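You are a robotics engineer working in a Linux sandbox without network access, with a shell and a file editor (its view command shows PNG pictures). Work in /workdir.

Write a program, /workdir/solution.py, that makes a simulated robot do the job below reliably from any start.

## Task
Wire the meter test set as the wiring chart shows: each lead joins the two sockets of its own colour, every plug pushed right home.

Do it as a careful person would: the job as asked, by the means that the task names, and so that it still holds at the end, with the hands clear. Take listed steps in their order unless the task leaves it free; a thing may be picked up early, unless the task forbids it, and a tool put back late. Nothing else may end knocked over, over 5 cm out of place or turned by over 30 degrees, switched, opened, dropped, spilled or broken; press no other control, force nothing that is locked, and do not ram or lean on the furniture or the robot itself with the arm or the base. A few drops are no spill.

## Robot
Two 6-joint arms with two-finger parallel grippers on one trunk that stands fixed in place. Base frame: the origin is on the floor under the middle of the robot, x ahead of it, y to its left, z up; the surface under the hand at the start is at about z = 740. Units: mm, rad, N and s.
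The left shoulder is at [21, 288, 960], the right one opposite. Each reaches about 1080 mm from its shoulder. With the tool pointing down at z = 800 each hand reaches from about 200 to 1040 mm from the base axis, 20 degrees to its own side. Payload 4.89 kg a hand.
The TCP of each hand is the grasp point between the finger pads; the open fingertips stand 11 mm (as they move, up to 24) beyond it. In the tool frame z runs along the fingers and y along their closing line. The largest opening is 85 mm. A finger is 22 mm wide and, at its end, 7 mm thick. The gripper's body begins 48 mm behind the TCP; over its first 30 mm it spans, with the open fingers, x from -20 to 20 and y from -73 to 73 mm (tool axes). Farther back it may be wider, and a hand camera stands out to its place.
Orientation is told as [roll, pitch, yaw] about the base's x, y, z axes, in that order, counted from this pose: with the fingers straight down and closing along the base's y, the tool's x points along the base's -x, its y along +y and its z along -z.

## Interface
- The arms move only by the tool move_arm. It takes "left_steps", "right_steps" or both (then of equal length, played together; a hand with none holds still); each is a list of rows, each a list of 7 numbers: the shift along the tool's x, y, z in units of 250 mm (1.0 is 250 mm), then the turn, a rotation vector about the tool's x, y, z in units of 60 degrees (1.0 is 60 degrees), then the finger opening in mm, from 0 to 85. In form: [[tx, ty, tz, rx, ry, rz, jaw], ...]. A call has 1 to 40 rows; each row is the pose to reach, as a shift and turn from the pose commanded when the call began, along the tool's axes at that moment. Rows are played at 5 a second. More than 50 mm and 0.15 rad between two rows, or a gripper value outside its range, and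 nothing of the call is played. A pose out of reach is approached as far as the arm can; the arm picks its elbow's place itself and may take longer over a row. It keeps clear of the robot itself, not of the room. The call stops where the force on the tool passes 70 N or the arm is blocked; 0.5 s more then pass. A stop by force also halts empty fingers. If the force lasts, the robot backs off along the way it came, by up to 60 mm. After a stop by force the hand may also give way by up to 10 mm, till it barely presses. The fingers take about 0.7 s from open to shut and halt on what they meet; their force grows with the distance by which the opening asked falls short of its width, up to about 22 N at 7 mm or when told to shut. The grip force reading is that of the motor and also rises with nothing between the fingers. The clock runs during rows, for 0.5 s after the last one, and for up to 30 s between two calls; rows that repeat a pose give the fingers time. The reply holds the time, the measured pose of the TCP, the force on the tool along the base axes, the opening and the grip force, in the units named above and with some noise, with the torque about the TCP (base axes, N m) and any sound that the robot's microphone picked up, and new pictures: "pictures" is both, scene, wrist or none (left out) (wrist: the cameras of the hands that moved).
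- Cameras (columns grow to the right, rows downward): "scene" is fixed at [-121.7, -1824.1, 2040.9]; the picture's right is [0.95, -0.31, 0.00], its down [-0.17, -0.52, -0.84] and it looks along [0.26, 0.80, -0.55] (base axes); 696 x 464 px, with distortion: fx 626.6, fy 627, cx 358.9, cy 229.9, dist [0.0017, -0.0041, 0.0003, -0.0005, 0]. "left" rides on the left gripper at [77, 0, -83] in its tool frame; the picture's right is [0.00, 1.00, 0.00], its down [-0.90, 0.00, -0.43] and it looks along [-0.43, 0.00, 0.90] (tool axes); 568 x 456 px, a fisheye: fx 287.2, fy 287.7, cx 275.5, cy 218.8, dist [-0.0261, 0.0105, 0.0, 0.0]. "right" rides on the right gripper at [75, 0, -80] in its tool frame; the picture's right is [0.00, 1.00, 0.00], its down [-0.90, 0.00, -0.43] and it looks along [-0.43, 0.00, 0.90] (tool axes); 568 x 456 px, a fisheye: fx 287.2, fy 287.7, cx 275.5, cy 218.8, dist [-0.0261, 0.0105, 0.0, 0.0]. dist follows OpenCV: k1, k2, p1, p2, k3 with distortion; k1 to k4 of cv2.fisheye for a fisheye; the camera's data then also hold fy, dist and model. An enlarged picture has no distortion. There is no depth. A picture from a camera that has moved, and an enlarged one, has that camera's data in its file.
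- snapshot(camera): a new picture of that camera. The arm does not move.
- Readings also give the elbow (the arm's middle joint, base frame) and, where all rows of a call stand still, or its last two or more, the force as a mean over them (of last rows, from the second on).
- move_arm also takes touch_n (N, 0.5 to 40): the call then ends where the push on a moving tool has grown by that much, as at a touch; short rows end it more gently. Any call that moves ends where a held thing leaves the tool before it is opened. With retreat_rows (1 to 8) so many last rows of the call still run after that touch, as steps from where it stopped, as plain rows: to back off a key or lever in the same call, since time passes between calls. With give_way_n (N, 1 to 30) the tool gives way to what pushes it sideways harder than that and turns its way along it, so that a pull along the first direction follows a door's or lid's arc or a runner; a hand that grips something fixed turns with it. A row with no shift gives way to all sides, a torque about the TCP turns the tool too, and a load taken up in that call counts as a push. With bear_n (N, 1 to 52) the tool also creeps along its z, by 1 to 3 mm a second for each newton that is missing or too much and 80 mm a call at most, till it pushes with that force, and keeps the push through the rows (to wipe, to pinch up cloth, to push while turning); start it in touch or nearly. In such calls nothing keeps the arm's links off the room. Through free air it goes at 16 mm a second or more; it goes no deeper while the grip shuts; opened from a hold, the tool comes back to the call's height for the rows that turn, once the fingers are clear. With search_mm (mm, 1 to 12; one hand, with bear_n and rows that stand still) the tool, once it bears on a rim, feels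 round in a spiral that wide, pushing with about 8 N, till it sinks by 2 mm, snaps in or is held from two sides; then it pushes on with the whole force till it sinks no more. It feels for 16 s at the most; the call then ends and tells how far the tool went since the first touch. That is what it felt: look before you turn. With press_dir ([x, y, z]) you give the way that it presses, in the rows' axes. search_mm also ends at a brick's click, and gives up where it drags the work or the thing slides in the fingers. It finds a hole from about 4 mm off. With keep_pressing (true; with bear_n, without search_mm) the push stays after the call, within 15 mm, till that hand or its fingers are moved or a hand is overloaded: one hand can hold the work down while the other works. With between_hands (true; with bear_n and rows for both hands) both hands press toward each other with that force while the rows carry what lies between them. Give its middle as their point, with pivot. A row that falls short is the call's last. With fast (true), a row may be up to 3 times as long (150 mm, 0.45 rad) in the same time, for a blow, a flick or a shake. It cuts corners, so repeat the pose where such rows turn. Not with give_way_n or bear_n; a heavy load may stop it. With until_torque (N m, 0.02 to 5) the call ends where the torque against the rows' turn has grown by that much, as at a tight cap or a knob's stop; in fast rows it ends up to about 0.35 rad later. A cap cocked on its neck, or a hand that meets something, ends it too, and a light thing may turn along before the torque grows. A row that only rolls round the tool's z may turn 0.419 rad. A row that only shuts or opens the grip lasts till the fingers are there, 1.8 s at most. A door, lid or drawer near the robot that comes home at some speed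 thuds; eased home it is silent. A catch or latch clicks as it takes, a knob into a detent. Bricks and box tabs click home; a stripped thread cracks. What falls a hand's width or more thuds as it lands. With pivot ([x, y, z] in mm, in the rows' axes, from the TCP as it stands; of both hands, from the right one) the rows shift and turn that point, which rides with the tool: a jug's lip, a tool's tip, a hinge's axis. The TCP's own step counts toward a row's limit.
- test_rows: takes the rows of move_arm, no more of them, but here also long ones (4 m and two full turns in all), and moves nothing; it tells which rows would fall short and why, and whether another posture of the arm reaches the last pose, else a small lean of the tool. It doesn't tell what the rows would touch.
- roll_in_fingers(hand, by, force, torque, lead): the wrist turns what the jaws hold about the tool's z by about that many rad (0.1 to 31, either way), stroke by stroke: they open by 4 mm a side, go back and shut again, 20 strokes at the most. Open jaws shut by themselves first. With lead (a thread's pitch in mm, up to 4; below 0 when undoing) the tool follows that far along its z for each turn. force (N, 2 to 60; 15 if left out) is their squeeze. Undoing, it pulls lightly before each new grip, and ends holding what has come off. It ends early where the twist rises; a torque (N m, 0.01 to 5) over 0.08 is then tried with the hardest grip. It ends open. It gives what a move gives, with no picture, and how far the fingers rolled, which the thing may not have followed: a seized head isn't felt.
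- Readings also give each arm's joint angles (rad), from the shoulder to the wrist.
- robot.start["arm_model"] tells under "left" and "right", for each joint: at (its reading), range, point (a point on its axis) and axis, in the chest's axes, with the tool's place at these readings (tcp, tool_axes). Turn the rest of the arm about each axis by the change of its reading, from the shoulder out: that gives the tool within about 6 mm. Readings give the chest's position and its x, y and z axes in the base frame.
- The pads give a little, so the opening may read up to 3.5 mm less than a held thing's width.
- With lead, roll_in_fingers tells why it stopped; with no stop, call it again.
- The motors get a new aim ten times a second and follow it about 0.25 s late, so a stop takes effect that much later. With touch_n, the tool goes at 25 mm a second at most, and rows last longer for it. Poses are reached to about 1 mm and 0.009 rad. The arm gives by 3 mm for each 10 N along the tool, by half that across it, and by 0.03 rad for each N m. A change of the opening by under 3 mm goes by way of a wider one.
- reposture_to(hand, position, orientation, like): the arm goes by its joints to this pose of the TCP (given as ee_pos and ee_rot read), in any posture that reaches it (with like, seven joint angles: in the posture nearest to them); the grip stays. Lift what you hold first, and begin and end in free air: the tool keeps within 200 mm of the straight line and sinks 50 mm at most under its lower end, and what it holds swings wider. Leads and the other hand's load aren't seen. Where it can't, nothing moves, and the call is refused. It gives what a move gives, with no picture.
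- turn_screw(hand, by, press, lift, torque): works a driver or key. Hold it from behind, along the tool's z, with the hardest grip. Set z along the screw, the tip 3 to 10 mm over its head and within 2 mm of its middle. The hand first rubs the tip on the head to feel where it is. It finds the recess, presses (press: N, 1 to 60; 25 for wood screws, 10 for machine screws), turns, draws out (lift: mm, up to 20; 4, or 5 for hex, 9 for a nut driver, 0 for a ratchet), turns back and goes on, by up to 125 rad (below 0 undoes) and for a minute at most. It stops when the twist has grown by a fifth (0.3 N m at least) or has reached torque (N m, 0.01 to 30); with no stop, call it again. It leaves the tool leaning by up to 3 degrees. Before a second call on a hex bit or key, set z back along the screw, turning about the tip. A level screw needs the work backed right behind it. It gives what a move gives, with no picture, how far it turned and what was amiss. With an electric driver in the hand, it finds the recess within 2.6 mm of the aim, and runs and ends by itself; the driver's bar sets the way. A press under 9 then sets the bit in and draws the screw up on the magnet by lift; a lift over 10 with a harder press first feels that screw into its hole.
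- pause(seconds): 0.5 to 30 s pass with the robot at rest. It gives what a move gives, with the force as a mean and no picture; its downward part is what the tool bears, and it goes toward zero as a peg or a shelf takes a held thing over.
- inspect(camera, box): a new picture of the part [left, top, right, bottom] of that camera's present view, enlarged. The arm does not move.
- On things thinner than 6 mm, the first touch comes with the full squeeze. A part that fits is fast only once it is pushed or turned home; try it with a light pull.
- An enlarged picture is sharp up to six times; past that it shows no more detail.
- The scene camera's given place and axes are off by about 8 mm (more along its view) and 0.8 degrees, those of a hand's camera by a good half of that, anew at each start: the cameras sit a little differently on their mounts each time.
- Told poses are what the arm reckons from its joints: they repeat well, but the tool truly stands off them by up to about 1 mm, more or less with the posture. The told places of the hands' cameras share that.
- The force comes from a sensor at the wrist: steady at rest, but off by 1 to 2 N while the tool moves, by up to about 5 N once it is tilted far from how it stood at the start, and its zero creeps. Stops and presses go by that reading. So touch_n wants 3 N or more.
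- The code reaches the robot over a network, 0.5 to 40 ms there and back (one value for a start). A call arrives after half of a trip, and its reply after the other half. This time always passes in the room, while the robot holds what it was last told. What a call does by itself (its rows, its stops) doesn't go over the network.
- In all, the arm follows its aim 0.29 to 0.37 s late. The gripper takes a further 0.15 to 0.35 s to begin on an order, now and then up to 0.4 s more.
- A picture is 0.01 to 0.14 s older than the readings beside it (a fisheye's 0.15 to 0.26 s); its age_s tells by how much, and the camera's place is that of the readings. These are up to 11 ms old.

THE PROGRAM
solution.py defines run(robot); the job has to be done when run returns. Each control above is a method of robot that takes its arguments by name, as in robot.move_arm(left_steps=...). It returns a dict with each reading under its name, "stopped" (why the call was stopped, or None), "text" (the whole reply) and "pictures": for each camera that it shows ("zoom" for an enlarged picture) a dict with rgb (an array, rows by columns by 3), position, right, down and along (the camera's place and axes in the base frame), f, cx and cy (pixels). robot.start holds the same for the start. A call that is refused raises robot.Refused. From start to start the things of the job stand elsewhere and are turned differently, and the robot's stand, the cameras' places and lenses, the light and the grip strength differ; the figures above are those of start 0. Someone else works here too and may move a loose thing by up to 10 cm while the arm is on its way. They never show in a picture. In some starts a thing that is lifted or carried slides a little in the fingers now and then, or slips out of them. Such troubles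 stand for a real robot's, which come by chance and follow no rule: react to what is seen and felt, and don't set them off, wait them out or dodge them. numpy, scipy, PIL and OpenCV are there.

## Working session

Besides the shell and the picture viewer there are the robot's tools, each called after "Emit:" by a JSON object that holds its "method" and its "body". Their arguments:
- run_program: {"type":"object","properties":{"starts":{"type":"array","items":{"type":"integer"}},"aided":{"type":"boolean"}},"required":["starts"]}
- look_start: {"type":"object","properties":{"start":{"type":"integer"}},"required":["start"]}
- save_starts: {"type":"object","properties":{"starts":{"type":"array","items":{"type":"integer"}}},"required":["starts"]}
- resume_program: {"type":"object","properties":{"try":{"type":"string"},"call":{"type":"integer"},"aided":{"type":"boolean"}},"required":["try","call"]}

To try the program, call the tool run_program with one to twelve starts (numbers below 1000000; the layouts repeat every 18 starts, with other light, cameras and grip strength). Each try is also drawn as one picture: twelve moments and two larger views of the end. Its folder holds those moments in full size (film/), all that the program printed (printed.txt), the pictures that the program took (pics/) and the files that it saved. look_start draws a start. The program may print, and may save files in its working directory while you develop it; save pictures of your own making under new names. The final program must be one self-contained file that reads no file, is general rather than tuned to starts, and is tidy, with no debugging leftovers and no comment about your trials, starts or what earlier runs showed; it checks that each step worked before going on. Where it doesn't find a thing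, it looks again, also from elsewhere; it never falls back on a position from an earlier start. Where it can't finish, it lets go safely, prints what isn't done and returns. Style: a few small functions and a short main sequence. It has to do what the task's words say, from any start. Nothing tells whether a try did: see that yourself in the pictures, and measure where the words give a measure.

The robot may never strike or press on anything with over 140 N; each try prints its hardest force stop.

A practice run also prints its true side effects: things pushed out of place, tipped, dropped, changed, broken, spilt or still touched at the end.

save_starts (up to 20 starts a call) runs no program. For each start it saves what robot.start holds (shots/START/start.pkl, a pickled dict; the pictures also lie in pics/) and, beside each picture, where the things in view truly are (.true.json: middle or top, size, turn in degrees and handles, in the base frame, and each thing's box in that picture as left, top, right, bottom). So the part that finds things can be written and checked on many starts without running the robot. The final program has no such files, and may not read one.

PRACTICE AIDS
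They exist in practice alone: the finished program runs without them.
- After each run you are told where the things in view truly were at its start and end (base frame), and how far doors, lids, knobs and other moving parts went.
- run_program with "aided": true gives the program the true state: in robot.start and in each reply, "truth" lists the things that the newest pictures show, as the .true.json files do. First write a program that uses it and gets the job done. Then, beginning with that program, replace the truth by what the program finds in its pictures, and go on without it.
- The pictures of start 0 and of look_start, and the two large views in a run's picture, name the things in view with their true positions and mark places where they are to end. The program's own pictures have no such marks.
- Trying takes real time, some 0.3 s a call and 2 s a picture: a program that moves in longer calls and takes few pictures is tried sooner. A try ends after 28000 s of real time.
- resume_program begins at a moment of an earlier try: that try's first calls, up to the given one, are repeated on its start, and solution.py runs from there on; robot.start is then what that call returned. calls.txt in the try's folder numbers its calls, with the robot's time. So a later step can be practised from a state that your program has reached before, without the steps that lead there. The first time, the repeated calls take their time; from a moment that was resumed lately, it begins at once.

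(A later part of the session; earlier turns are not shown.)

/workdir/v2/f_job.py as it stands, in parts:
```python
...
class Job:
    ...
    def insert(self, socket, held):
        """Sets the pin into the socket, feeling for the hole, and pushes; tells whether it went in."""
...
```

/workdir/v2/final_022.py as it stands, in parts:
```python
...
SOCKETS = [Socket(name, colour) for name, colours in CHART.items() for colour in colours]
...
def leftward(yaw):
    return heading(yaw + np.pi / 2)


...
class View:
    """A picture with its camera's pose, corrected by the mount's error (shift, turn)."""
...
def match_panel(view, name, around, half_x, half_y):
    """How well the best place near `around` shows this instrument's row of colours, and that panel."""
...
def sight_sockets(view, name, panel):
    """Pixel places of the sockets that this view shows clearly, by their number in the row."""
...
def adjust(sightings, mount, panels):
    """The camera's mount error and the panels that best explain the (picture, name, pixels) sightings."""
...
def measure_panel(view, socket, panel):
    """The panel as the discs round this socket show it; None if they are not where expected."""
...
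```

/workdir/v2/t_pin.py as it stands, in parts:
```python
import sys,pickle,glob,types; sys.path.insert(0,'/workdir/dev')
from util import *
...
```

```bash
cd /workdir && cat > dev/moved.py <<'EOF'
"""Panel poses at the start and at the end of a try, from its saved pictures."""
import sys, glob, json, cv2, numpy as np, importlib.util
spec = importlib.util.spec_from_file_location('S', '/workdir/v2/final_022.py'); S = importlib.util.module_from_spec(spec); spec.loader.exec_module(S)
def load(f):
    p = json.load(open(f[:-4] + '.json')); p['rgb'] = cv2.imread(f)[..., ::-1].copy(); return p
def num(f): return int(f.split('/')[-1].split('_')[0])
def one(d):
    zs = sorted(glob.glob(d + '/pics/*_zoom.png'), key=num)
    first = sorted(glob.glob(d + '/pics/*_left.png'), key=num)[1]
    view, found = S.View(load(first)), {}
    for name, offset in (("meter", 0), ("source", 235), ("load", -215)):
        if 'meter' in found:
            s, p = S.match_panel(view, name, found['meter'][:3] + S.leftward(found['meter'][3]) * offset, 150, 150)
        else:
            s, p = S.match_panel(view, name, np.array([720, 40, S.SOCKET_Z]), 220, 240)
        found[name] = p
    cals = []
    for side, part in ((1, zs[:7]), (-1, zs[7:14])):
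        near, mid, far = list(S.CHART)[::side]; sg = []
        for name, f in zip([near] * 3 + [mid] * 3 + [far], part):
            v = S.View(load(f))
            if px := S.sight_sockets(v, name, found[name]): sg.append((v.picture, name, px))
        cals.append(S.adjust(sg, np.zeros(6), found))
    out = {}
    for k, name in ((1, 'source'), (7, 'meter'), (12, 'load')):
        best = None
        for mount, panels, _ in cals:
            v = S.View(load(zs[-14:][k]), mount)
            sc, rough = S.match_panel(v, name, panels[name][:3], 12, 12)
            p = S.measure_panel(v, S.SOCKETS[k], panels[name])
            if p is None: continue
            p2 = S.measure_panel(v, S.SOCKETS[k], p); p = p if p2 is None else p2
            dd = p - panels[name]
            if best is None or np.hypot(*dd[:2]) < np.hypot(*best[:2]): best = dd
        out[name] = 'none' if best is None else f'{best[0]:5.1f} {best[1]:5.1f} {np.degrees(best[3]):5.1f}deg'
    return d.split('/')[-1] + '  ' + ' | '.join(f'{k} {v}' for k, v in out.items())
if __name__ == '__main__':
    from multiprocessing import Pool
    ds = sorted(sum((glob.glob(f'/workdir/runs/{r}_start*') for r in sys.argv[1:]), []))
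    with Pool(4) as P:
        for line in P.imap(one, ds): print(line, flush=True)
EOF
nproc; time python3 dev/moved.py 022 023
```

```text
2
022_start51  source  -0.5  -0.3  -0.1deg | meter   0.1  -0.2  -0.1deg | load  -0.1  -0.2  -0.1deg
022_start53  source   0.3  -0.2   0.0deg | meter   0.2   0.1  -0.1deg | load  -0.2  -0.2  -0.2deg
022_start54  source   0.4   0.7  -0.0deg | meter  -0.1   0.1   0.0deg | load  -0.1   0.7   0.3deg
022_start55  source   0.0  -0.1  -0.0deg | meter  -0.0  -0.1  -0.1deg | load  -0.8   0.1  -0.1deg
022_start56  source   0.6  -0.2   0.1deg | meter   0.2   0.2   0.0deg | load  -0.3  -0.2   0.0deg
022_start57  source  -0.2  -0.2   0.1deg | meter   0.3  -0.0  -0.0deg | load  -0.4   0.0  -0.1deg
022_start59  source  -1.3  -0.0   0.0deg | meter   0.1  -0.0  -0.0deg | load  -0.1  -0.4  -0.2deg
022_start60  source   0.5  -0.5  -0.0deg | meter   0.4  -0.2  -0.1deg | load   0.7  -0.2  -0.1deg
022_start61  source   0.2  -0.2   0.1deg | meter   0.1  -0.1   0.0deg | load   0.2  -1.4   0.5deg
022_start62  source   1.2  -0.2  -0.0deg | meter   0.4   0.0   0.0deg | load   0.1  -0.2   0.0deg
022_start63  source  -0.0  -0.1  -0.1deg | meter   0.3  -0.1  -0.0deg | load  -0.1  -0.2   0.1deg
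022_start64  source   1.0   0.4   0.1deg | meter   0.5   0.2   0.0deg | load  -0.3   0.2   0.0deg
023_start101  source   0.2  -0.3  -0.0deg | meter  -0.0  -0.3   0.0deg | load  -0.1  -0.3  -0.1deg
023_start102  source   0.1   0.1  -0.0deg | meter   0.3  -0.0  -0.1deg | load  -0.2   0.1  -0.0deg
023_start103  source  -0.5  -0.5   0.0deg | meter  -0.0  -0.2  -0.1deg | load  -0.1  -0.3  -0.0deg
023_start104  source   0.3   0.3   0.1deg | meter   0.4  -0.2   0.1deg | load  -0.4   0.2  -0.1deg
023_start106  source  -0.0  -0.2  -0.0deg | meter   0.1   0.3   0.0deg | load  -0.5   0.2  -0.2deg
023_start65  source  -0.9  -0.9   0.2deg | meter   0.2  -0.4  -0.0deg | load  -0.1  -0.1  -0.0deg
023_start66  source  -0.0  -0.4  -0.0deg | meter   0.0  -0.2  -0.0deg | load  -0.2   0.1   0.3deg
023_start67  source  -0.1   0.1   0.1deg | meter   0.5   0.0  -0.0deg | load   0.0  -0.1  -0.1deg
023_start68  source   0.5   0.5   0.2deg | meter   0.4   0.1   0.1deg | load  -0.1   0.3  -0.0deg
023_start76  source   0.3  -0.3   0.1deg | meter   0.1  -0.2  -0.0deg | load   0.8   3.1  -1.6deg
023_start88  source   0.1   0.3   0.0deg | meter   0.2  -0.1   0.0deg | load   0.1   0.1  -0.1deg
023_start94  source   0.2  -0.1   0.1deg | meter   0.0   0.1  -0.0deg | load  -0.6  -0.6   0.0deg
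real	2m30.520s
user	4m40.505s
sys	0m9.981s
```

```bash
cd /workdir && cat > dev/seq.py <<'EOF'
"""The kind of each picture of a try, in order: S survey, C close look, p held plug, K panel before inserting, i plug before socket, v socket check."""
import sys, glob, json, numpy as np
def num(f): return int(f.split('/')[-1].split('_')[0])
def kinds(d):
    out = []
    for f in sorted(glob.glob(d + '/pics/*_zoom.json'), key=num)[14:]:
        p = json.load(open(f)); z = p['position'][2]
        k = 'S' if z > 1100 else 'C' if z > 962 else 'v' if z > 934 else 'pK' if z > 880 else 'i'
        out.append((num(f), k, z, p['f'], p['position']))
    return out
if __name__ == '__main__':
    for n, k, z, f, pos in kinds(sys.argv[1])[:int(sys.argv[2])]: print(n, k, z, f, pos)
EOF
python3 dev/seq.py runs/023_start68 32
```

```text
42 S 1142.6 391.0 [373.2, -60.3, 1142.6]
46 S 1143.5 391.0 [374.7, 269.6, 1143.5]
49 C 974.0 900.9 [483.0, 217.0, 974.0]
57 pK 905.7 1023.6 [468.1, 150.6, 905.7]
62 pK 932.1 579.0 [433.3, 41.2, 932.1]
64 i 876.2 1023.6 [451.8, 41.5, 876.2]
71 v 943.2 516.5 [481.3, 41.4, 943.2]
74 S 1142.5 387.6 [376.4, 60.6, 1142.5]
76 C 972.8 823.1 [329.9, 8.7, 972.8]
84 pK 906.1 1023.6 [337.3, -59.7, 906.1]
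87 v 935.4 586.1 [467.9, 96.2, 935.4]
89 i 860.8 1023.6 [473.0, 120.5, 860.8]
96 v 942.3 513.5 [514.4, 103.0, 942.3]
98 S 1142.7 387.6 [377.3, 61.1, 1142.7]
101 C 973.0 825.3 [479.5, -57.4, 973.0]
108 pK 906.1 1023.6 [474.3, -126.4, 906.1]
113 pK 933.3 584.1 [432.5, 8.2, 933.3]
115 i 875.6 1023.6 [449.2, 8.9, 875.6]
122 v 943.5 518.0 [481.9, 8.3, 943.5]
124 S 1143.3 389.3 [377.1, 40.4, 1143.3]
126 C 973.0 837.6 [320.8, 5.6, 973.0]
134 pK 906.0 1023.6 [331.7, -62.1, 906.0]
137 pK 932.5 580.3 [451.7, 197.4, 932.5]
139 i 871.3 1023.6 [465.3, 198.6, 871.3]
146 v 942.9 513.5 [498.5, 203.5, 942.9]
148 S 1143.3 389.3 [376.1, 41.2, 1143.3]
150 C 972.8 839.8 [400.6, -55.0, 972.8]
158 pK 906.1 1023.6 [392.3, -122.7, 906.1]
163 pK 932.1 577.6 [435.0, -25.3, 932.1]
165 i 874.1 1023.6 [453.2, -25.5, 874.1]
171 v 942.5 513.9 [481.7, -25.6, 942.5]
174 S 1142.0 387.6 [376.9, 36.7, 1142.0]
```

```bash
cd /workdir && cat > dev/seq.py <<'EOF'
"""The kind of each picture of a try, in order: S survey, C close look, p held plug, K panel before inserting, i plug before socket, v socket check."""
import sys, glob, json, numpy as np
def num(f): return int(f.split('/')[-1].split('_')[0])
def kinds(d):
    out = []
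    for f in sorted(glob.glob(d + '/pics/*_zoom.json'), key=num)[14:]:
        p = json.load(open(f)); z, fo = p['position'][2], p['f']
        if z > 1100: k = 'S'
        elif z > 962: k = 'C'
        elif fo > 950: k = 'p' if z > 898 else 'i'
        else: k = 'K' if fo > 550 else 'v'
        out.append((num(f), k))
    return out
if __name__ == '__main__':
    import re
    for d in sorted(sum((glob.glob(f'/workdir/runs/{r}_start*') for r in sys.argv[1:]), [])):
        ks = kinds(d); s = ''.join(k for _, k in ks)
        parts = [(m.start(), m.group()) for m in re.finditer(r'S+[^S]*', s)]
        odd = [f'{ks[a][0]}:{g}' for a, g in parts if not re.fullmatch(r'S+CpKiv(v{14})?', g)]
        print(d.split('/')[-1], len(parts), ' '.join(odd))
EOF
python3 dev/seq.py 021 022 023
```

```text
021_start38 16 42:SSCpKiK 74:SCC 118:SCC 161:SCpKiK 185:SCpKiK 210:SCpKiK 331:SSSCpKiK 383:SSSCpKiK
021_start39 14 42:SSCpKiK 74:SCpKiK 98:SCpKiK 125:SCpKiK 149:SCpKiK 175:SCpKiK 295:SSSCpKiK 371:SCpKivvvvvKKvKKKvKKv
021_start41 15 43:SSCpKiK 75:SCpKiK 99:SCpKiK 125:SCpKiK 149:SCpKiK 174:SCpKiK 197:SSSSCpKKK 225:SSCpKiK 252:SCpKiK 275:SCpKiK 299:SCpKiK 323:SSSCpKiK 352:SCpKiK 374:SSSCpKiK 401:SCpKiKKKKKKKKKKKKKKK
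021_start42 16 43:SSCpKiK 75:SCpKivvvvvv 118:SCpvvv 166:SCpKiK 191:SCpKiK 215:SSSCpKiK 274:SCpKiK 297:SCpKiK 321:SCpKiK 343:SSSSCpKiK 398:SCC 415:SCpKiK 438:SCpKivKKKKKKKKKKKKKK
021_start43 17 42:SSCC 64:SCpKiK 92:SCC 110:SCpKiK 134:SCpKiK 160:SCpKiK 183:SSCpKiK 210:SCpKiK 233:SSCpKiK 261:SCpKiK 283:SCpKiK 307:SCpKiK 329:SSSSCpKiK 361:SCC 398:SCpKiK 421:SCpKiKKKKKKKKKKKKKKK
021_start44 15 42:SSCpKiK 74:SCpKiK 98:SCpKiK 124:SCpKiK 148:SCpKiK 174:SCpKiK 271:SCpKiK 293:SSSCpKiK 322:SCC 362:SCpKiK 385:SCpKivKKKKKKKKKKKKKK
021_start45 14 42:SSCpKiK 74:SCpKiK 98:SCpKiK 124:SCpKiK 148:SCpKiK 174:SCpKiK 196:SSSCpKiK 226:SCpKiK 251:SCpKiK 275:SCpKiK 297:SSSCpKiK 327:SCpKiK 350:SSSCpKiK 378:SCpKiKKKKKKKKKKKKKKK
021_start46 14 42:SSCpKiK 74:SCpKiK 98:SCpKiK 124:SCpKiK 148:SCpKiK 174:SCpKiK 299:SSSCpKiK 351:SSSCpKiK
021_start47 14 42:SSCpKiK 74:SCpKiK 98:SCpKiK 124:SCpKiK 148:SCpKiK 174:SCpKiK 197:SSSSCpKiK 229:SCpKiK 252:SCpKiKKKK 287:SCpKiK 309:SSSCpKiK 339:SCpKiK 362:SSSCpKiK 390:SCpKiKKKKKKKKKKKKKKK
021_start48 14 42:SSCpKiK 74:SCpKiK 98:SCpKiK 148:SCpKiK 174:SCpKiK 197:SSSCpKiK 227:SCpKiK 251:SCpKiK 275:SCpKiK 298:SSSCpKiK 327:SCpKiK 350:SSSCpKiK 378:SCpKiKKKKKKKKKKKKKKK
021_start49 15 149:SSCC 166:SCpKiK 214:SSSCpKiK 244:SCpKiKK 268:SCpKiK 292:SCpKiK 343:SCpKiK 395:SCpKiKKKKKKKKKKKKKKKKKKKKKKKKKKKKKKKK
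021_start50 15 42:SSCpKiK 74:SCpKiK 98:SCpKiK 124:SCpKiK 148:SCpKiK 174:SSCpKiK 198:SSSCpKiK 228:SCC 245:SCpKiK 269:SCpKiK 294:SCpKiK 316:SSSCpKiK 345:SCpKiK 368:SCpKiK 392:SCpKiKKKKKKKKKKKKKKK
022_start51 15 174:SSSCpKivvvv 215:SSSCpKiK 245:SCpKiK 267:SCpKiK 291:SC 305:SCpKiK 358:SCpKiK 410:SCpKiKKKKKKKKKKKKKKK
022_start53 14 42:SSCpKiK 74:SCpKiK 98:SCpKiK 124:SCpKiK 148:SCpKiK 174:SCpKiK 228:SCpKiK 251:SCpKiK 299:SSSCpKiK 351:SSSCpKiK 379:SCpKivKKKKKKKKKKKKKK
022_start54 15 254:SCpvvv 320:SSSCpKivvvv
022_start55 15 42:SSCpKiK 74:SCpKiK 98:SCpKiK 124:SCpKiK 148:SCpKiK 174:SCpKiK 228:SCpKiK 252:SSCpKiK 302:SSSCpKiK 331:SC 365:SSSCpKiK 394:SCpKivKKKKKKKKKKKKKKK
022_start56 21 74:SCC 86:SC 95:SCC 107:SCKpKiv 236:SCC 252:SC 265:SSSCC 286:SSSCpKiK 314:SSSCpKiK 367:SSCpKiK 393:SCpKiK 444:SCpKiK 495:SCpKiKKKKKKKKKKKKKKK
022_start57 14 42:SSCpKiK 74:SCpKiK 98:SCpKiK 124:SCpKiK 148:SCpKiK 174:SCpKiK 297:SSSCpKiK 372:SCpKivvKKKKKvvvvKKKKKKKKKKKKKKKKKKKKK
022_start59 14 43:SSCpKiK 75:SCpKiK 99:SCpKiK 125:SCpKiK 149:SCpKiK 175:SCpKiK 227:SCpKiK 251:SCpKiK 298:SSSCpKiK 349:SSSCpKiK 376:SCpKivKKKKKKKKKKKKKv
022_start60 15 42:SSCpKiK 74:SCpKiK 100:SCpKiK 126:SCpKiK 151:SCpKiK 176:SCpKiK 199:SSSCpKiK 228:SCpKiK 251:SCpKiK 275:SCpKiK 297:SSSSCpKiK 330:SCpKiK 353:SCC 370:SCpKiK 393:SCpKiKKKKKKKKKKKKKKK
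022_start61 17 42:SSCC 64:SCpKiK 91:SC 101:SCpKiK 125:SCpKiK 151:SCpKiK 175:SCpKiK 199:SSSCpKiK 228:SSSCpKiK 258:SCpKiK 280:SCpKiK 304:SCpKiK 326:SSSCpKiK 356:SCpKiK 378:SC 382:SCpKiK 407:SCpKiKKKKKKKKKKKKKKK
022_start62 15 42:SSCpKiK 74:SCpKiK 98:SCpKiK 124:SCpKiK 148:SCpKiK 196:SSCpKiK 224:SCpKiK 246:SCpKiK 270:SCpKiK 292:SSSCpKiK 322:SCC 339:SCpKiK 362:SCpKiK 385:SCpKiKKKKKKKKKKKKKKKKKKKKKKKKKKKKKKKK
022_start63 14 42:SSCpKiK 124:SCpKiK 203:SSSCpKiK 258:SCpKiK 282:SCpKiK 304:SSSCpKiK 333:SCpKiK 385:SCpKiKvKKKKKKKKKKKKK
022_start64 14 42:SSCpKiK 74:SCpKiK 98:SCpKiK 124:SCpKiK 148:SCpKiK 174:SCpKiK 300:SSSCpKiK 352:SSSCpKiK 381:SCpKivvvvvvKKKKKKKvK
023_start101 16 42:SSCpKiK 98:SCC 115:SSSCpKiK 147:SCpKiK 219:SSSSCpKiK 251:SCpKiK 273:SSC 287:SCpKiK 311:SCpKiK 333:SSSCpKiK 362:SCpKiK 413:SCpKiKKKKKKKKKKKKKKK
023_start102 14 98:SCpKiK 196:SSSCpKiK 251:SCpKiK 275:SCpKiK 327:SCpKiK 378:SCpKiKvKKKKKKKKKKKvKKKKvKKKKKKKKKKKKK
023_start103 15 149:SCC 212:SSSSCpKiK 244:SCpKiK 266:SCpKiK 290:SCpKiK 342:SCpKiK 393:SCpKiKKKKKKKKKKKKKKK
023_start104 14 42:SSCpKiK 74:SCpKiK 98:SCpKiK 124:SCpKiK 148:SCpKiK 174:SCpKiK 196:SSSSCpKiK 228:SCpKiK 251:SCpKiK 275:SCpKiK 297:SSSCpKiK 326:SCpKiK 349:SSSCpKiK 378:SCpKiKKKKKKKKKKKKKKK
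023_start106 18 42:SSCpKiK 74:SCpKiK 98:SCpKiK 125:SCpKiK 149:SCC 165:SCpKiK 189:SCpKiK 242:SCpKiK 265:SC 278:SC 286:SCC 353:SSSSCpKiK 407:SSSCpKiK
023_start65 17 98:SCC 117:SCpKivv 218:SSSSCpKiK 296:SC 410:SC 423:SCpKivKKKKKKKvvKKKKKKKKKKKKKKKKKKKKKK
023_start66 14 43:SSCpKiK 75:SCpKiK 99:SCpKiK 125:SCpKiK 149:SCpKiK 175:SCpKiK 197:SSSCpKiK 227:SCpKiK 252:SCpKiK 276:SCpKiK 298:SSSCpKiK 327:SCpKiK 350:SSSCpKiK 379:SCpKiKKKKKKKKKKKKKKK
023_start67 17 150:SSSSCC 173:SSSCpKiK 235:SSSCpKiK 265:SCpKiK 287:SCpKiK 311:SC 325:SCpKiK 347:SSSCpKvK 397:SCpKiK 421:SCpKiK 444:SCpKiKKKKKKKKKKKKKKK
023_start68 14 
023_start76 19 42:SSCpKiK 74:SCC 92:SSCpKiK 118:SSCpKiK 147:SCC 164:SCpKiK 187:SSSCC 210:SSSCpKiK 241:SSSSCC 265:SCpKiKKKKKKKKKK 321:SSSCpKiK 350:SCC 366:SCpKiKKKKKKKKKK 421:SCpKiK 444:SCpKiK 467:SSSSCpKiK 498:SCpKiKKKK 531:SCpKiK 554:SCpKiKKKKKKKKKKKKKKK
023_start88 15 148:SSSCCC 171:SSSCpKiK 232:SSSCpKiK 262:SCpKiK 284:SCpKiK 308:SCpKiK 359:SCpKiK 411:SCpKiKKKKKKKKKKKKKKK
023_start94 22 42:SSCpKiK 74:SCC 92:SSCpKiK 118:SSCpKiK 147:SCpKiK 171:SCC 186:SCpKiK 211:SCpKiK 234:SSCpKiK 262:SCC 278:SCpKiK 300:SC 312:SC 323:SCC 338:SC 350:SCC 364:SSSSCpKiK 396:SCpKiK 419:SSSCpKiK 447:SCpKiK 470:SCpKiK 493:SCpKiKKKKKKKKKKKKKKK
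```

```bash
cd /workdir && cat > dev/odd.py <<'EOF'
import sys, glob, re
sys.path.insert(0, '/workdir/dev')
import importlib.util
spec = importlib.util.spec_from_file_location('Q', '/workdir/dev/seq.py'); Q = importlib.util.module_from_spec(spec); spec.loader.exec_module(Q)
for d in sorted(sum((glob.glob(f'/workdir/runs/{r}_start*') for r in sys.argv[1:]), [])):
    ks = Q.kinds(d); s = ''.join(k for _, k in ks).replace('K', 'v')
    parts = [(m.start(), m.end(), m.group()) for m in re.finditer(r'S+[^S]*', s)]
    odd = []
    for n, (a, b, g) in enumerate(parts):
        if re.fullmatch(r'S+C+pviv' + ('v*' if n == len(parts) - 1 else ''), g) or re.fullmatch(r'S+CC+', g): continue
        last = ks[b][0] if b < len(ks) else 0
        odd.append(f'{g}@{ks[a + g.index("C")][0] if "C" in g else ks[a][0]}-{last}')
    print(d.split('/')[-1], len(parts), 'drags', sum(bool(re.fullmatch(r'S+CC+', g)) for *_, g in parts), ' '.join(odd))
EOF
python3 dev/odd.py 021 022 023
```

```text
021_start38 16 drags 2 
021_start39 14 drags 0 
021_start41 15 drags 0 SSSSCpvvv@207-225
021_start42 16 drags 1 SCpvivvvvvv@79-118 SCpvvv@121-140
021_start43 17 drags 3 
021_start44 15 drags 1 
021_start45 14 drags 0 
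021_start46 14 drags 0 
021_start47 14 drags 0 SCpvivvvv@254-287
021_start48 14 drags 0 
021_start49 15 drags 1 SCpvivv@246-268
021_start50 15 drags 1 
022_start51 15 drags 0 SSSCpvivvvv@182-215 SC@293-305
022_start53 14 drags 0 
022_start54 15 drags 0 SCpvvv@256-274 SSSCpvivvvv@328-361
022_start55 15 drags 0 SC@334-343
022_start56 21 drags 4 SC@88-95 SCvpviv@109-139 SC@255-265
022_start57 14 drags 0 
022_start59 14 drags 0 
022_start60 15 drags 1 
022_start61 17 drags 1 SC@94-101 SC@380-382
022_start62 15 drags 1 
022_start63 14 drags 0 
022_start64 14 drags 0 
023_start101 16 drags 1 SSC@277-287
023_start102 14 drags 0 
023_start103 15 drags 1 
023_start104 14 drags 0 
023_start106 18 drags 2 SC@268-278 SC@280-286
023_start65 17 drags 1 SCpvivv@120-145 SC@298-308 SC@413-423
023_start66 14 drags 0 
023_start67 17 drags 1 SC@313-325 SSSCpvvv@354-372
023_start68 14 drags 0 
023_start76 19 drags 5 SCpvivvvvvvvvvv@267-321 SCpvivvvvvvvvvv@368-421 SCpvivvvv@500-531
023_start88 15 drags 1 
023_start94 22 drags 5 SC@302-312 SC@314-323 SC@340-350
```

```bash
cd /workdir && cat > dev/ev.py <<'EOF'
import sys, glob, cv2, numpy as np
def num(f): return int(f.split('/')[-1].split('_')[0])
rows = []
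for spec in sys.argv[2:]:
    d, a, n = spec.split(':'); a, n = int(a), int(n)
    fs = [f for f in sorted(glob.glob(f'/workdir/runs/{d}/pics/*_zoom.png'), key=num) if num(f) >= a][:n]
    row = []
    for f in fs:
        i = cv2.imread(f); s = 290 / max(i.shape[:2]); i = cv2.resize(i, None, fx=s, fy=s, interpolation=cv2.INTER_AREA)
        t = np.zeros((290, 290, 3), np.uint8); t[:i.shape[0], :i.shape[1]] = i
        cv2.putText(t, f'{d[9:]} #{num(f)}', (4, 18), 0, 0.6, (255, 255, 255), 2); row.append(t)
    rows.append(np.hstack(row))
w = max(r.shape[1] for r in rows)
cv2.imwrite(sys.argv[1], np.vstack([np.pad(r, ((0, 0), (0, w - r.shape[1]), (0, 0))) for r in rows]))
EOF
python3 dev/ev.py v/ev1.png 022_start54:256:6 023_start67:354:6 023_start76:285:6 023_start76:385:6 023_start76:512:6
for e in 022_start51:293:305 022_start55:334:343 022_start56:88:95 022_start56:255:265 022_start61:94:101 023_start101:277:287 023_start106:268:286 023_start65:298:308 023_start65:413:423 023_start67:313:325 023_start94:302:323 023_start94:340:350 022_start54:256:274 023_start67:354:372 021_start41:207:225 023_start68:76:86; do IFS=: read d a b <<< "$e"; echo -n "$e: "; awk -v a=$a -v b=$b '{if($1>=a-1&&$1<=b){printf "%s%.1f ", ($4=="inspect"?"[pic]":""), $2-t}; t=$2}' runs/$d/calls.txt; echo; done
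```

```text
022_start51:293:305: 2.4 2.1 [pic]0.0 4.7 [pic]0.0 2.6 1.1 2.0 0.9 1.5 1.7 [pic]0.1 24.0 20.9 
022_start55:334:343: 2.1 0.8 1.2 1.6 [pic]0.0 26.0 19.3 [pic]0.0 4.2 [pic]0.0 1.5 
022_start56:88:95: [pic]0.0 5.3 [pic]0.0 2.0 1.1 1.3 0.9 4.7 [pic]0.0 
022_start56:255:265: 3.9 [pic]0.1 2.3 1.3 1.9 0.9 1.5 1.7 [pic]0.0 8.9 [pic]0.0 4.1 
022_start61:94:101: 4.1 [pic]0.1 2.3 5.7 1.7 1.7 1.6 [pic]0.1 2.2 
023_start101:277:287: 1.1 2.0 0.9 1.3 1.7 [pic]0.0 12.2 [pic]0.1 4.1 [pic]0.0 2.0 4.9 
023_start106:268:286: [pic]0.0 5.5 [pic]0.0 6.0 [pic]0.0 2.7 1.3 2.0 1.0 1.3 1.7 [pic]0.0 20.2 18.1 [pic]0.1 4.2 [pic]0.1 2.3 6.2 1.8 
023_start65:298:308: 1.9 1.1 2.0 0.9 1.3 1.6 [pic]0.0 26.8 20.7 [pic]0.0 4.1 [pic]0.0 
023_start65:413:423: [pic]0.0 2.0 1.9 1.4 1.7 1.7 1.9 [pic]0.0 1.7 [pic]0.0 1.7 [pic]0.0 
023_start67:313:325: 2.5 1.1 2.0 0.9 1.3 1.7 [pic]0.0 2.9 1.3 3.4 [pic]0.1 2.4 [pic]0.0 2.9 
023_start94:302:323: 2.1 0.8 1.2 2.1 1.5 4.0 [pic]0.0 4.9 [pic]0.0 2.6 [pic]0.0 1.8 1.2 2.1 0.8 1.2 5.5 1.4 1.2 4.3 [pic]0.0 2.6 [pic]0.0 
023_start94:340:350: 19.7 18.1 [pic]0.0 4.3 [pic]0.0 2.4 6.3 1.6 1.7 1.8 [pic]0.0 2.5 
022_start54:256:274: 1.7 1.8 [pic]0.0 2.3 [pic]0.0 5.7 [pic]0.0 2.4 1.0 2.0 0.8 1.4 1.6 [pic]0.0 13.0 [pic]0.0 4.1 [pic]0.0 1.5 6.5 
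023_start67:354:372: 3.6 4.1 [pic]0.0 2.6 1.3 2.0 0.9 1.3 1.7 [pic]0.0 16.9 [pic]0.0 4.1 [pic]0.1 1.7 5.8 1.6 2.2 2.0 [pic]0.1 
021_start41:207:225: [pic]0.1 4.1 [pic]0.0 2.4 6.4 1.7 2.4 1.7 [pic]0.0 2.7 [pic]0.1 4.5 3.9 [pic]0.0 1.7 1.2 2.0 0.8 1.4 1.6 
023_start68:76:86: 1.6 2.6 2.2 [pic]0.0 2.5 [pic]0.0 4.7 [pic]0.1 1.9 1.0 2.0 0.8 
```

View /workdir/v/ev1.png

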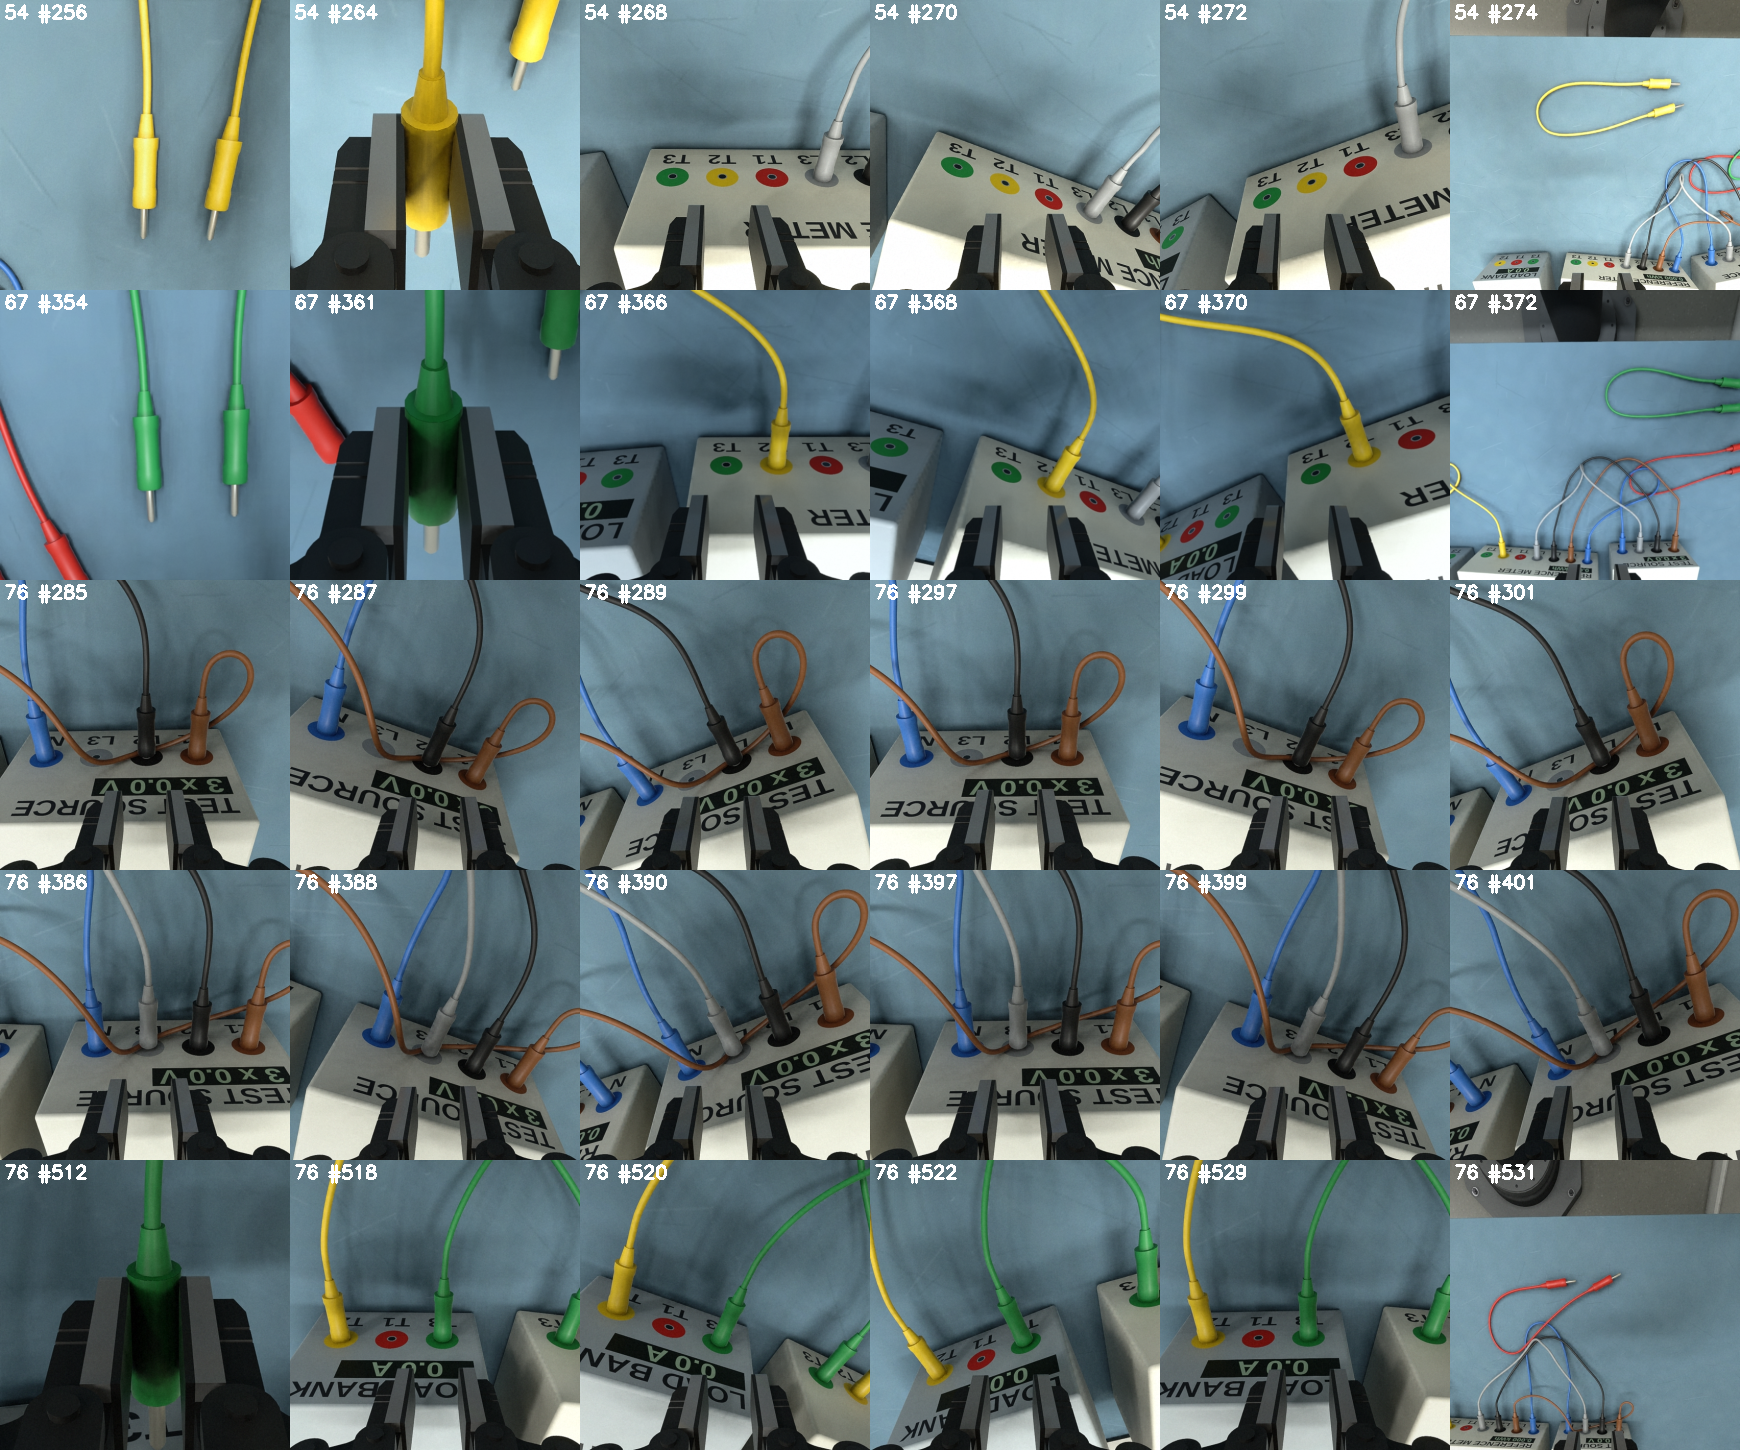

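```bash
cd /workdir && cat > dev/odd2.py <<'EOF'
import sys, glob, re, importlib.util
spec = importlib.util.spec_from_file_location('Q', '/workdir/dev/seq.py'); Q = importlib.util.module_from_spec(spec); spec.loader.exec_module(Q)
for d in sorted(sum((glob.glob(f'/workdir/runs/{r}_start*') for r in sys.argv[1:]), [])):
    ks = Q.kinds(d); s = ''.join(k for _, k in ks).replace('K', 'v')
    calls = [l.split() for l in open(d + '/calls.txt')]
    at = [i for i, c in enumerate(calls) if c[3] == 'inspect'][14:]
    assert len(at) == len(ks), (len(at), len(ks))
    for m in re.finditer(r'S+[^S]*', s):
        g = m.group()
        if re.fullmatch(r'S+C(pvvv|v.*)?', g):
            a = m.start() + g.index('C'); b = min(m.end(), a + 3)
            line = ' '.join(f'[{s[at.index(i)]}]' if i in at else f'{float(calls[i][1]) - float(calls[i - 1][1]):.1f}' for i in range(at[a], at[b] + 1))
            print(d.split('/')[-1], 'pic', ks[a][0], 'call', at[a] + 1, line)
EOF
python3 dev/odd2.py 021 022 023
```

```text
021_start41 pic 207 call 175 [C] 2.6 1.3 2.0 0.9 1.3 1.7 [p] 2.6 1.3 2.9 [v] 2.3 [v]
021_start42 pic 121 call 98 [C] 2.4 1.3 2.1 0.9 1.3 1.7 [p] 8.4 1.3 3.9 [v] 2.4 [v]
022_start51 pic 293 call 255 [C] 1.7 1.1 2.0 0.9 1.3 8.7 1.5 1.5 1.4 2.7 [S]
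022_start54 pic 256 call 220 [C] 2.3 1.0 2.1 0.8 1.2 1.6 [p] 3.7 1.2 3.6 [v] 2.3 [v]
022_start55 pic 334 call 293 [C] 2.3 1.2 2.0 0.8 1.2 2.1 1.2 4.0 [S]
022_start56 pic 88 call 71 [C] 1.9 1.3 1.2 0.9 4.5 [S]
022_start56 pic 109 call 89 [C] 2.0 1.1 1.3 0.9 4.7 [v] 1.3 1.9 1.3 2.7 2.6 [p] 17.2 17.8 [v]
022_start56 pic 255 call 218 [C] 1.8 1.1 2.0 0.9 1.3 1.7 1.3 4.9 [S]
022_start61 pic 94 call 75 [C] 2.3 1.1 1.4 0.9 3.9 [S]
022_start61 pic 380 call 336 [C] 5.6 [S]
023_start101 pic 277 call 241 [C] 2.1 1.3 2.0 0.9 1.3 2.2 1.5 3.7 [S]
023_start106 pic 268 call 232 [C] 2.6 1.1 1.8 0.9 1.3 1.1 1.5 5.1 [S]
023_start106 pic 280 call 243 [C] 2.6 1.3 1.6 0.9 5.3 [S]
023_start65 pic 298 call 259 [C] 1.8 1.3 2.0 0.9 1.5 1.6 1.5 3.9 [S]
023_start65 pic 413 call 368 [C] 2.5 1.0 2.0 0.9 1.2 1.7 1.5 4.5 [S]
023_start67 pic 313 call 272 [C] 1.8 1.3 2.0 0.9 1.3 8.7 1.9 1.7 1.2 2.9 [S]
023_start67 pic 354 call 311 [C] 2.5 1.1 2.0 0.9 1.3 1.7 [p] 2.9 1.3 3.4 [v] 2.4 [v]
023_start94 pic 302 call 262 [C] 2.7 1.0 2.0 0.8 1.5 1.6 1.5 4.4 [S]
023_start94 pic 314 call 273 [C] 2.4 1.0 2.1 0.8 1.4 1.7 1.4 4.3 [S]
023_start94 pic 340 call 298 [C] 1.8 1.0 2.1 0.8 1.2 2.1 1.5 4.0 [S]
```

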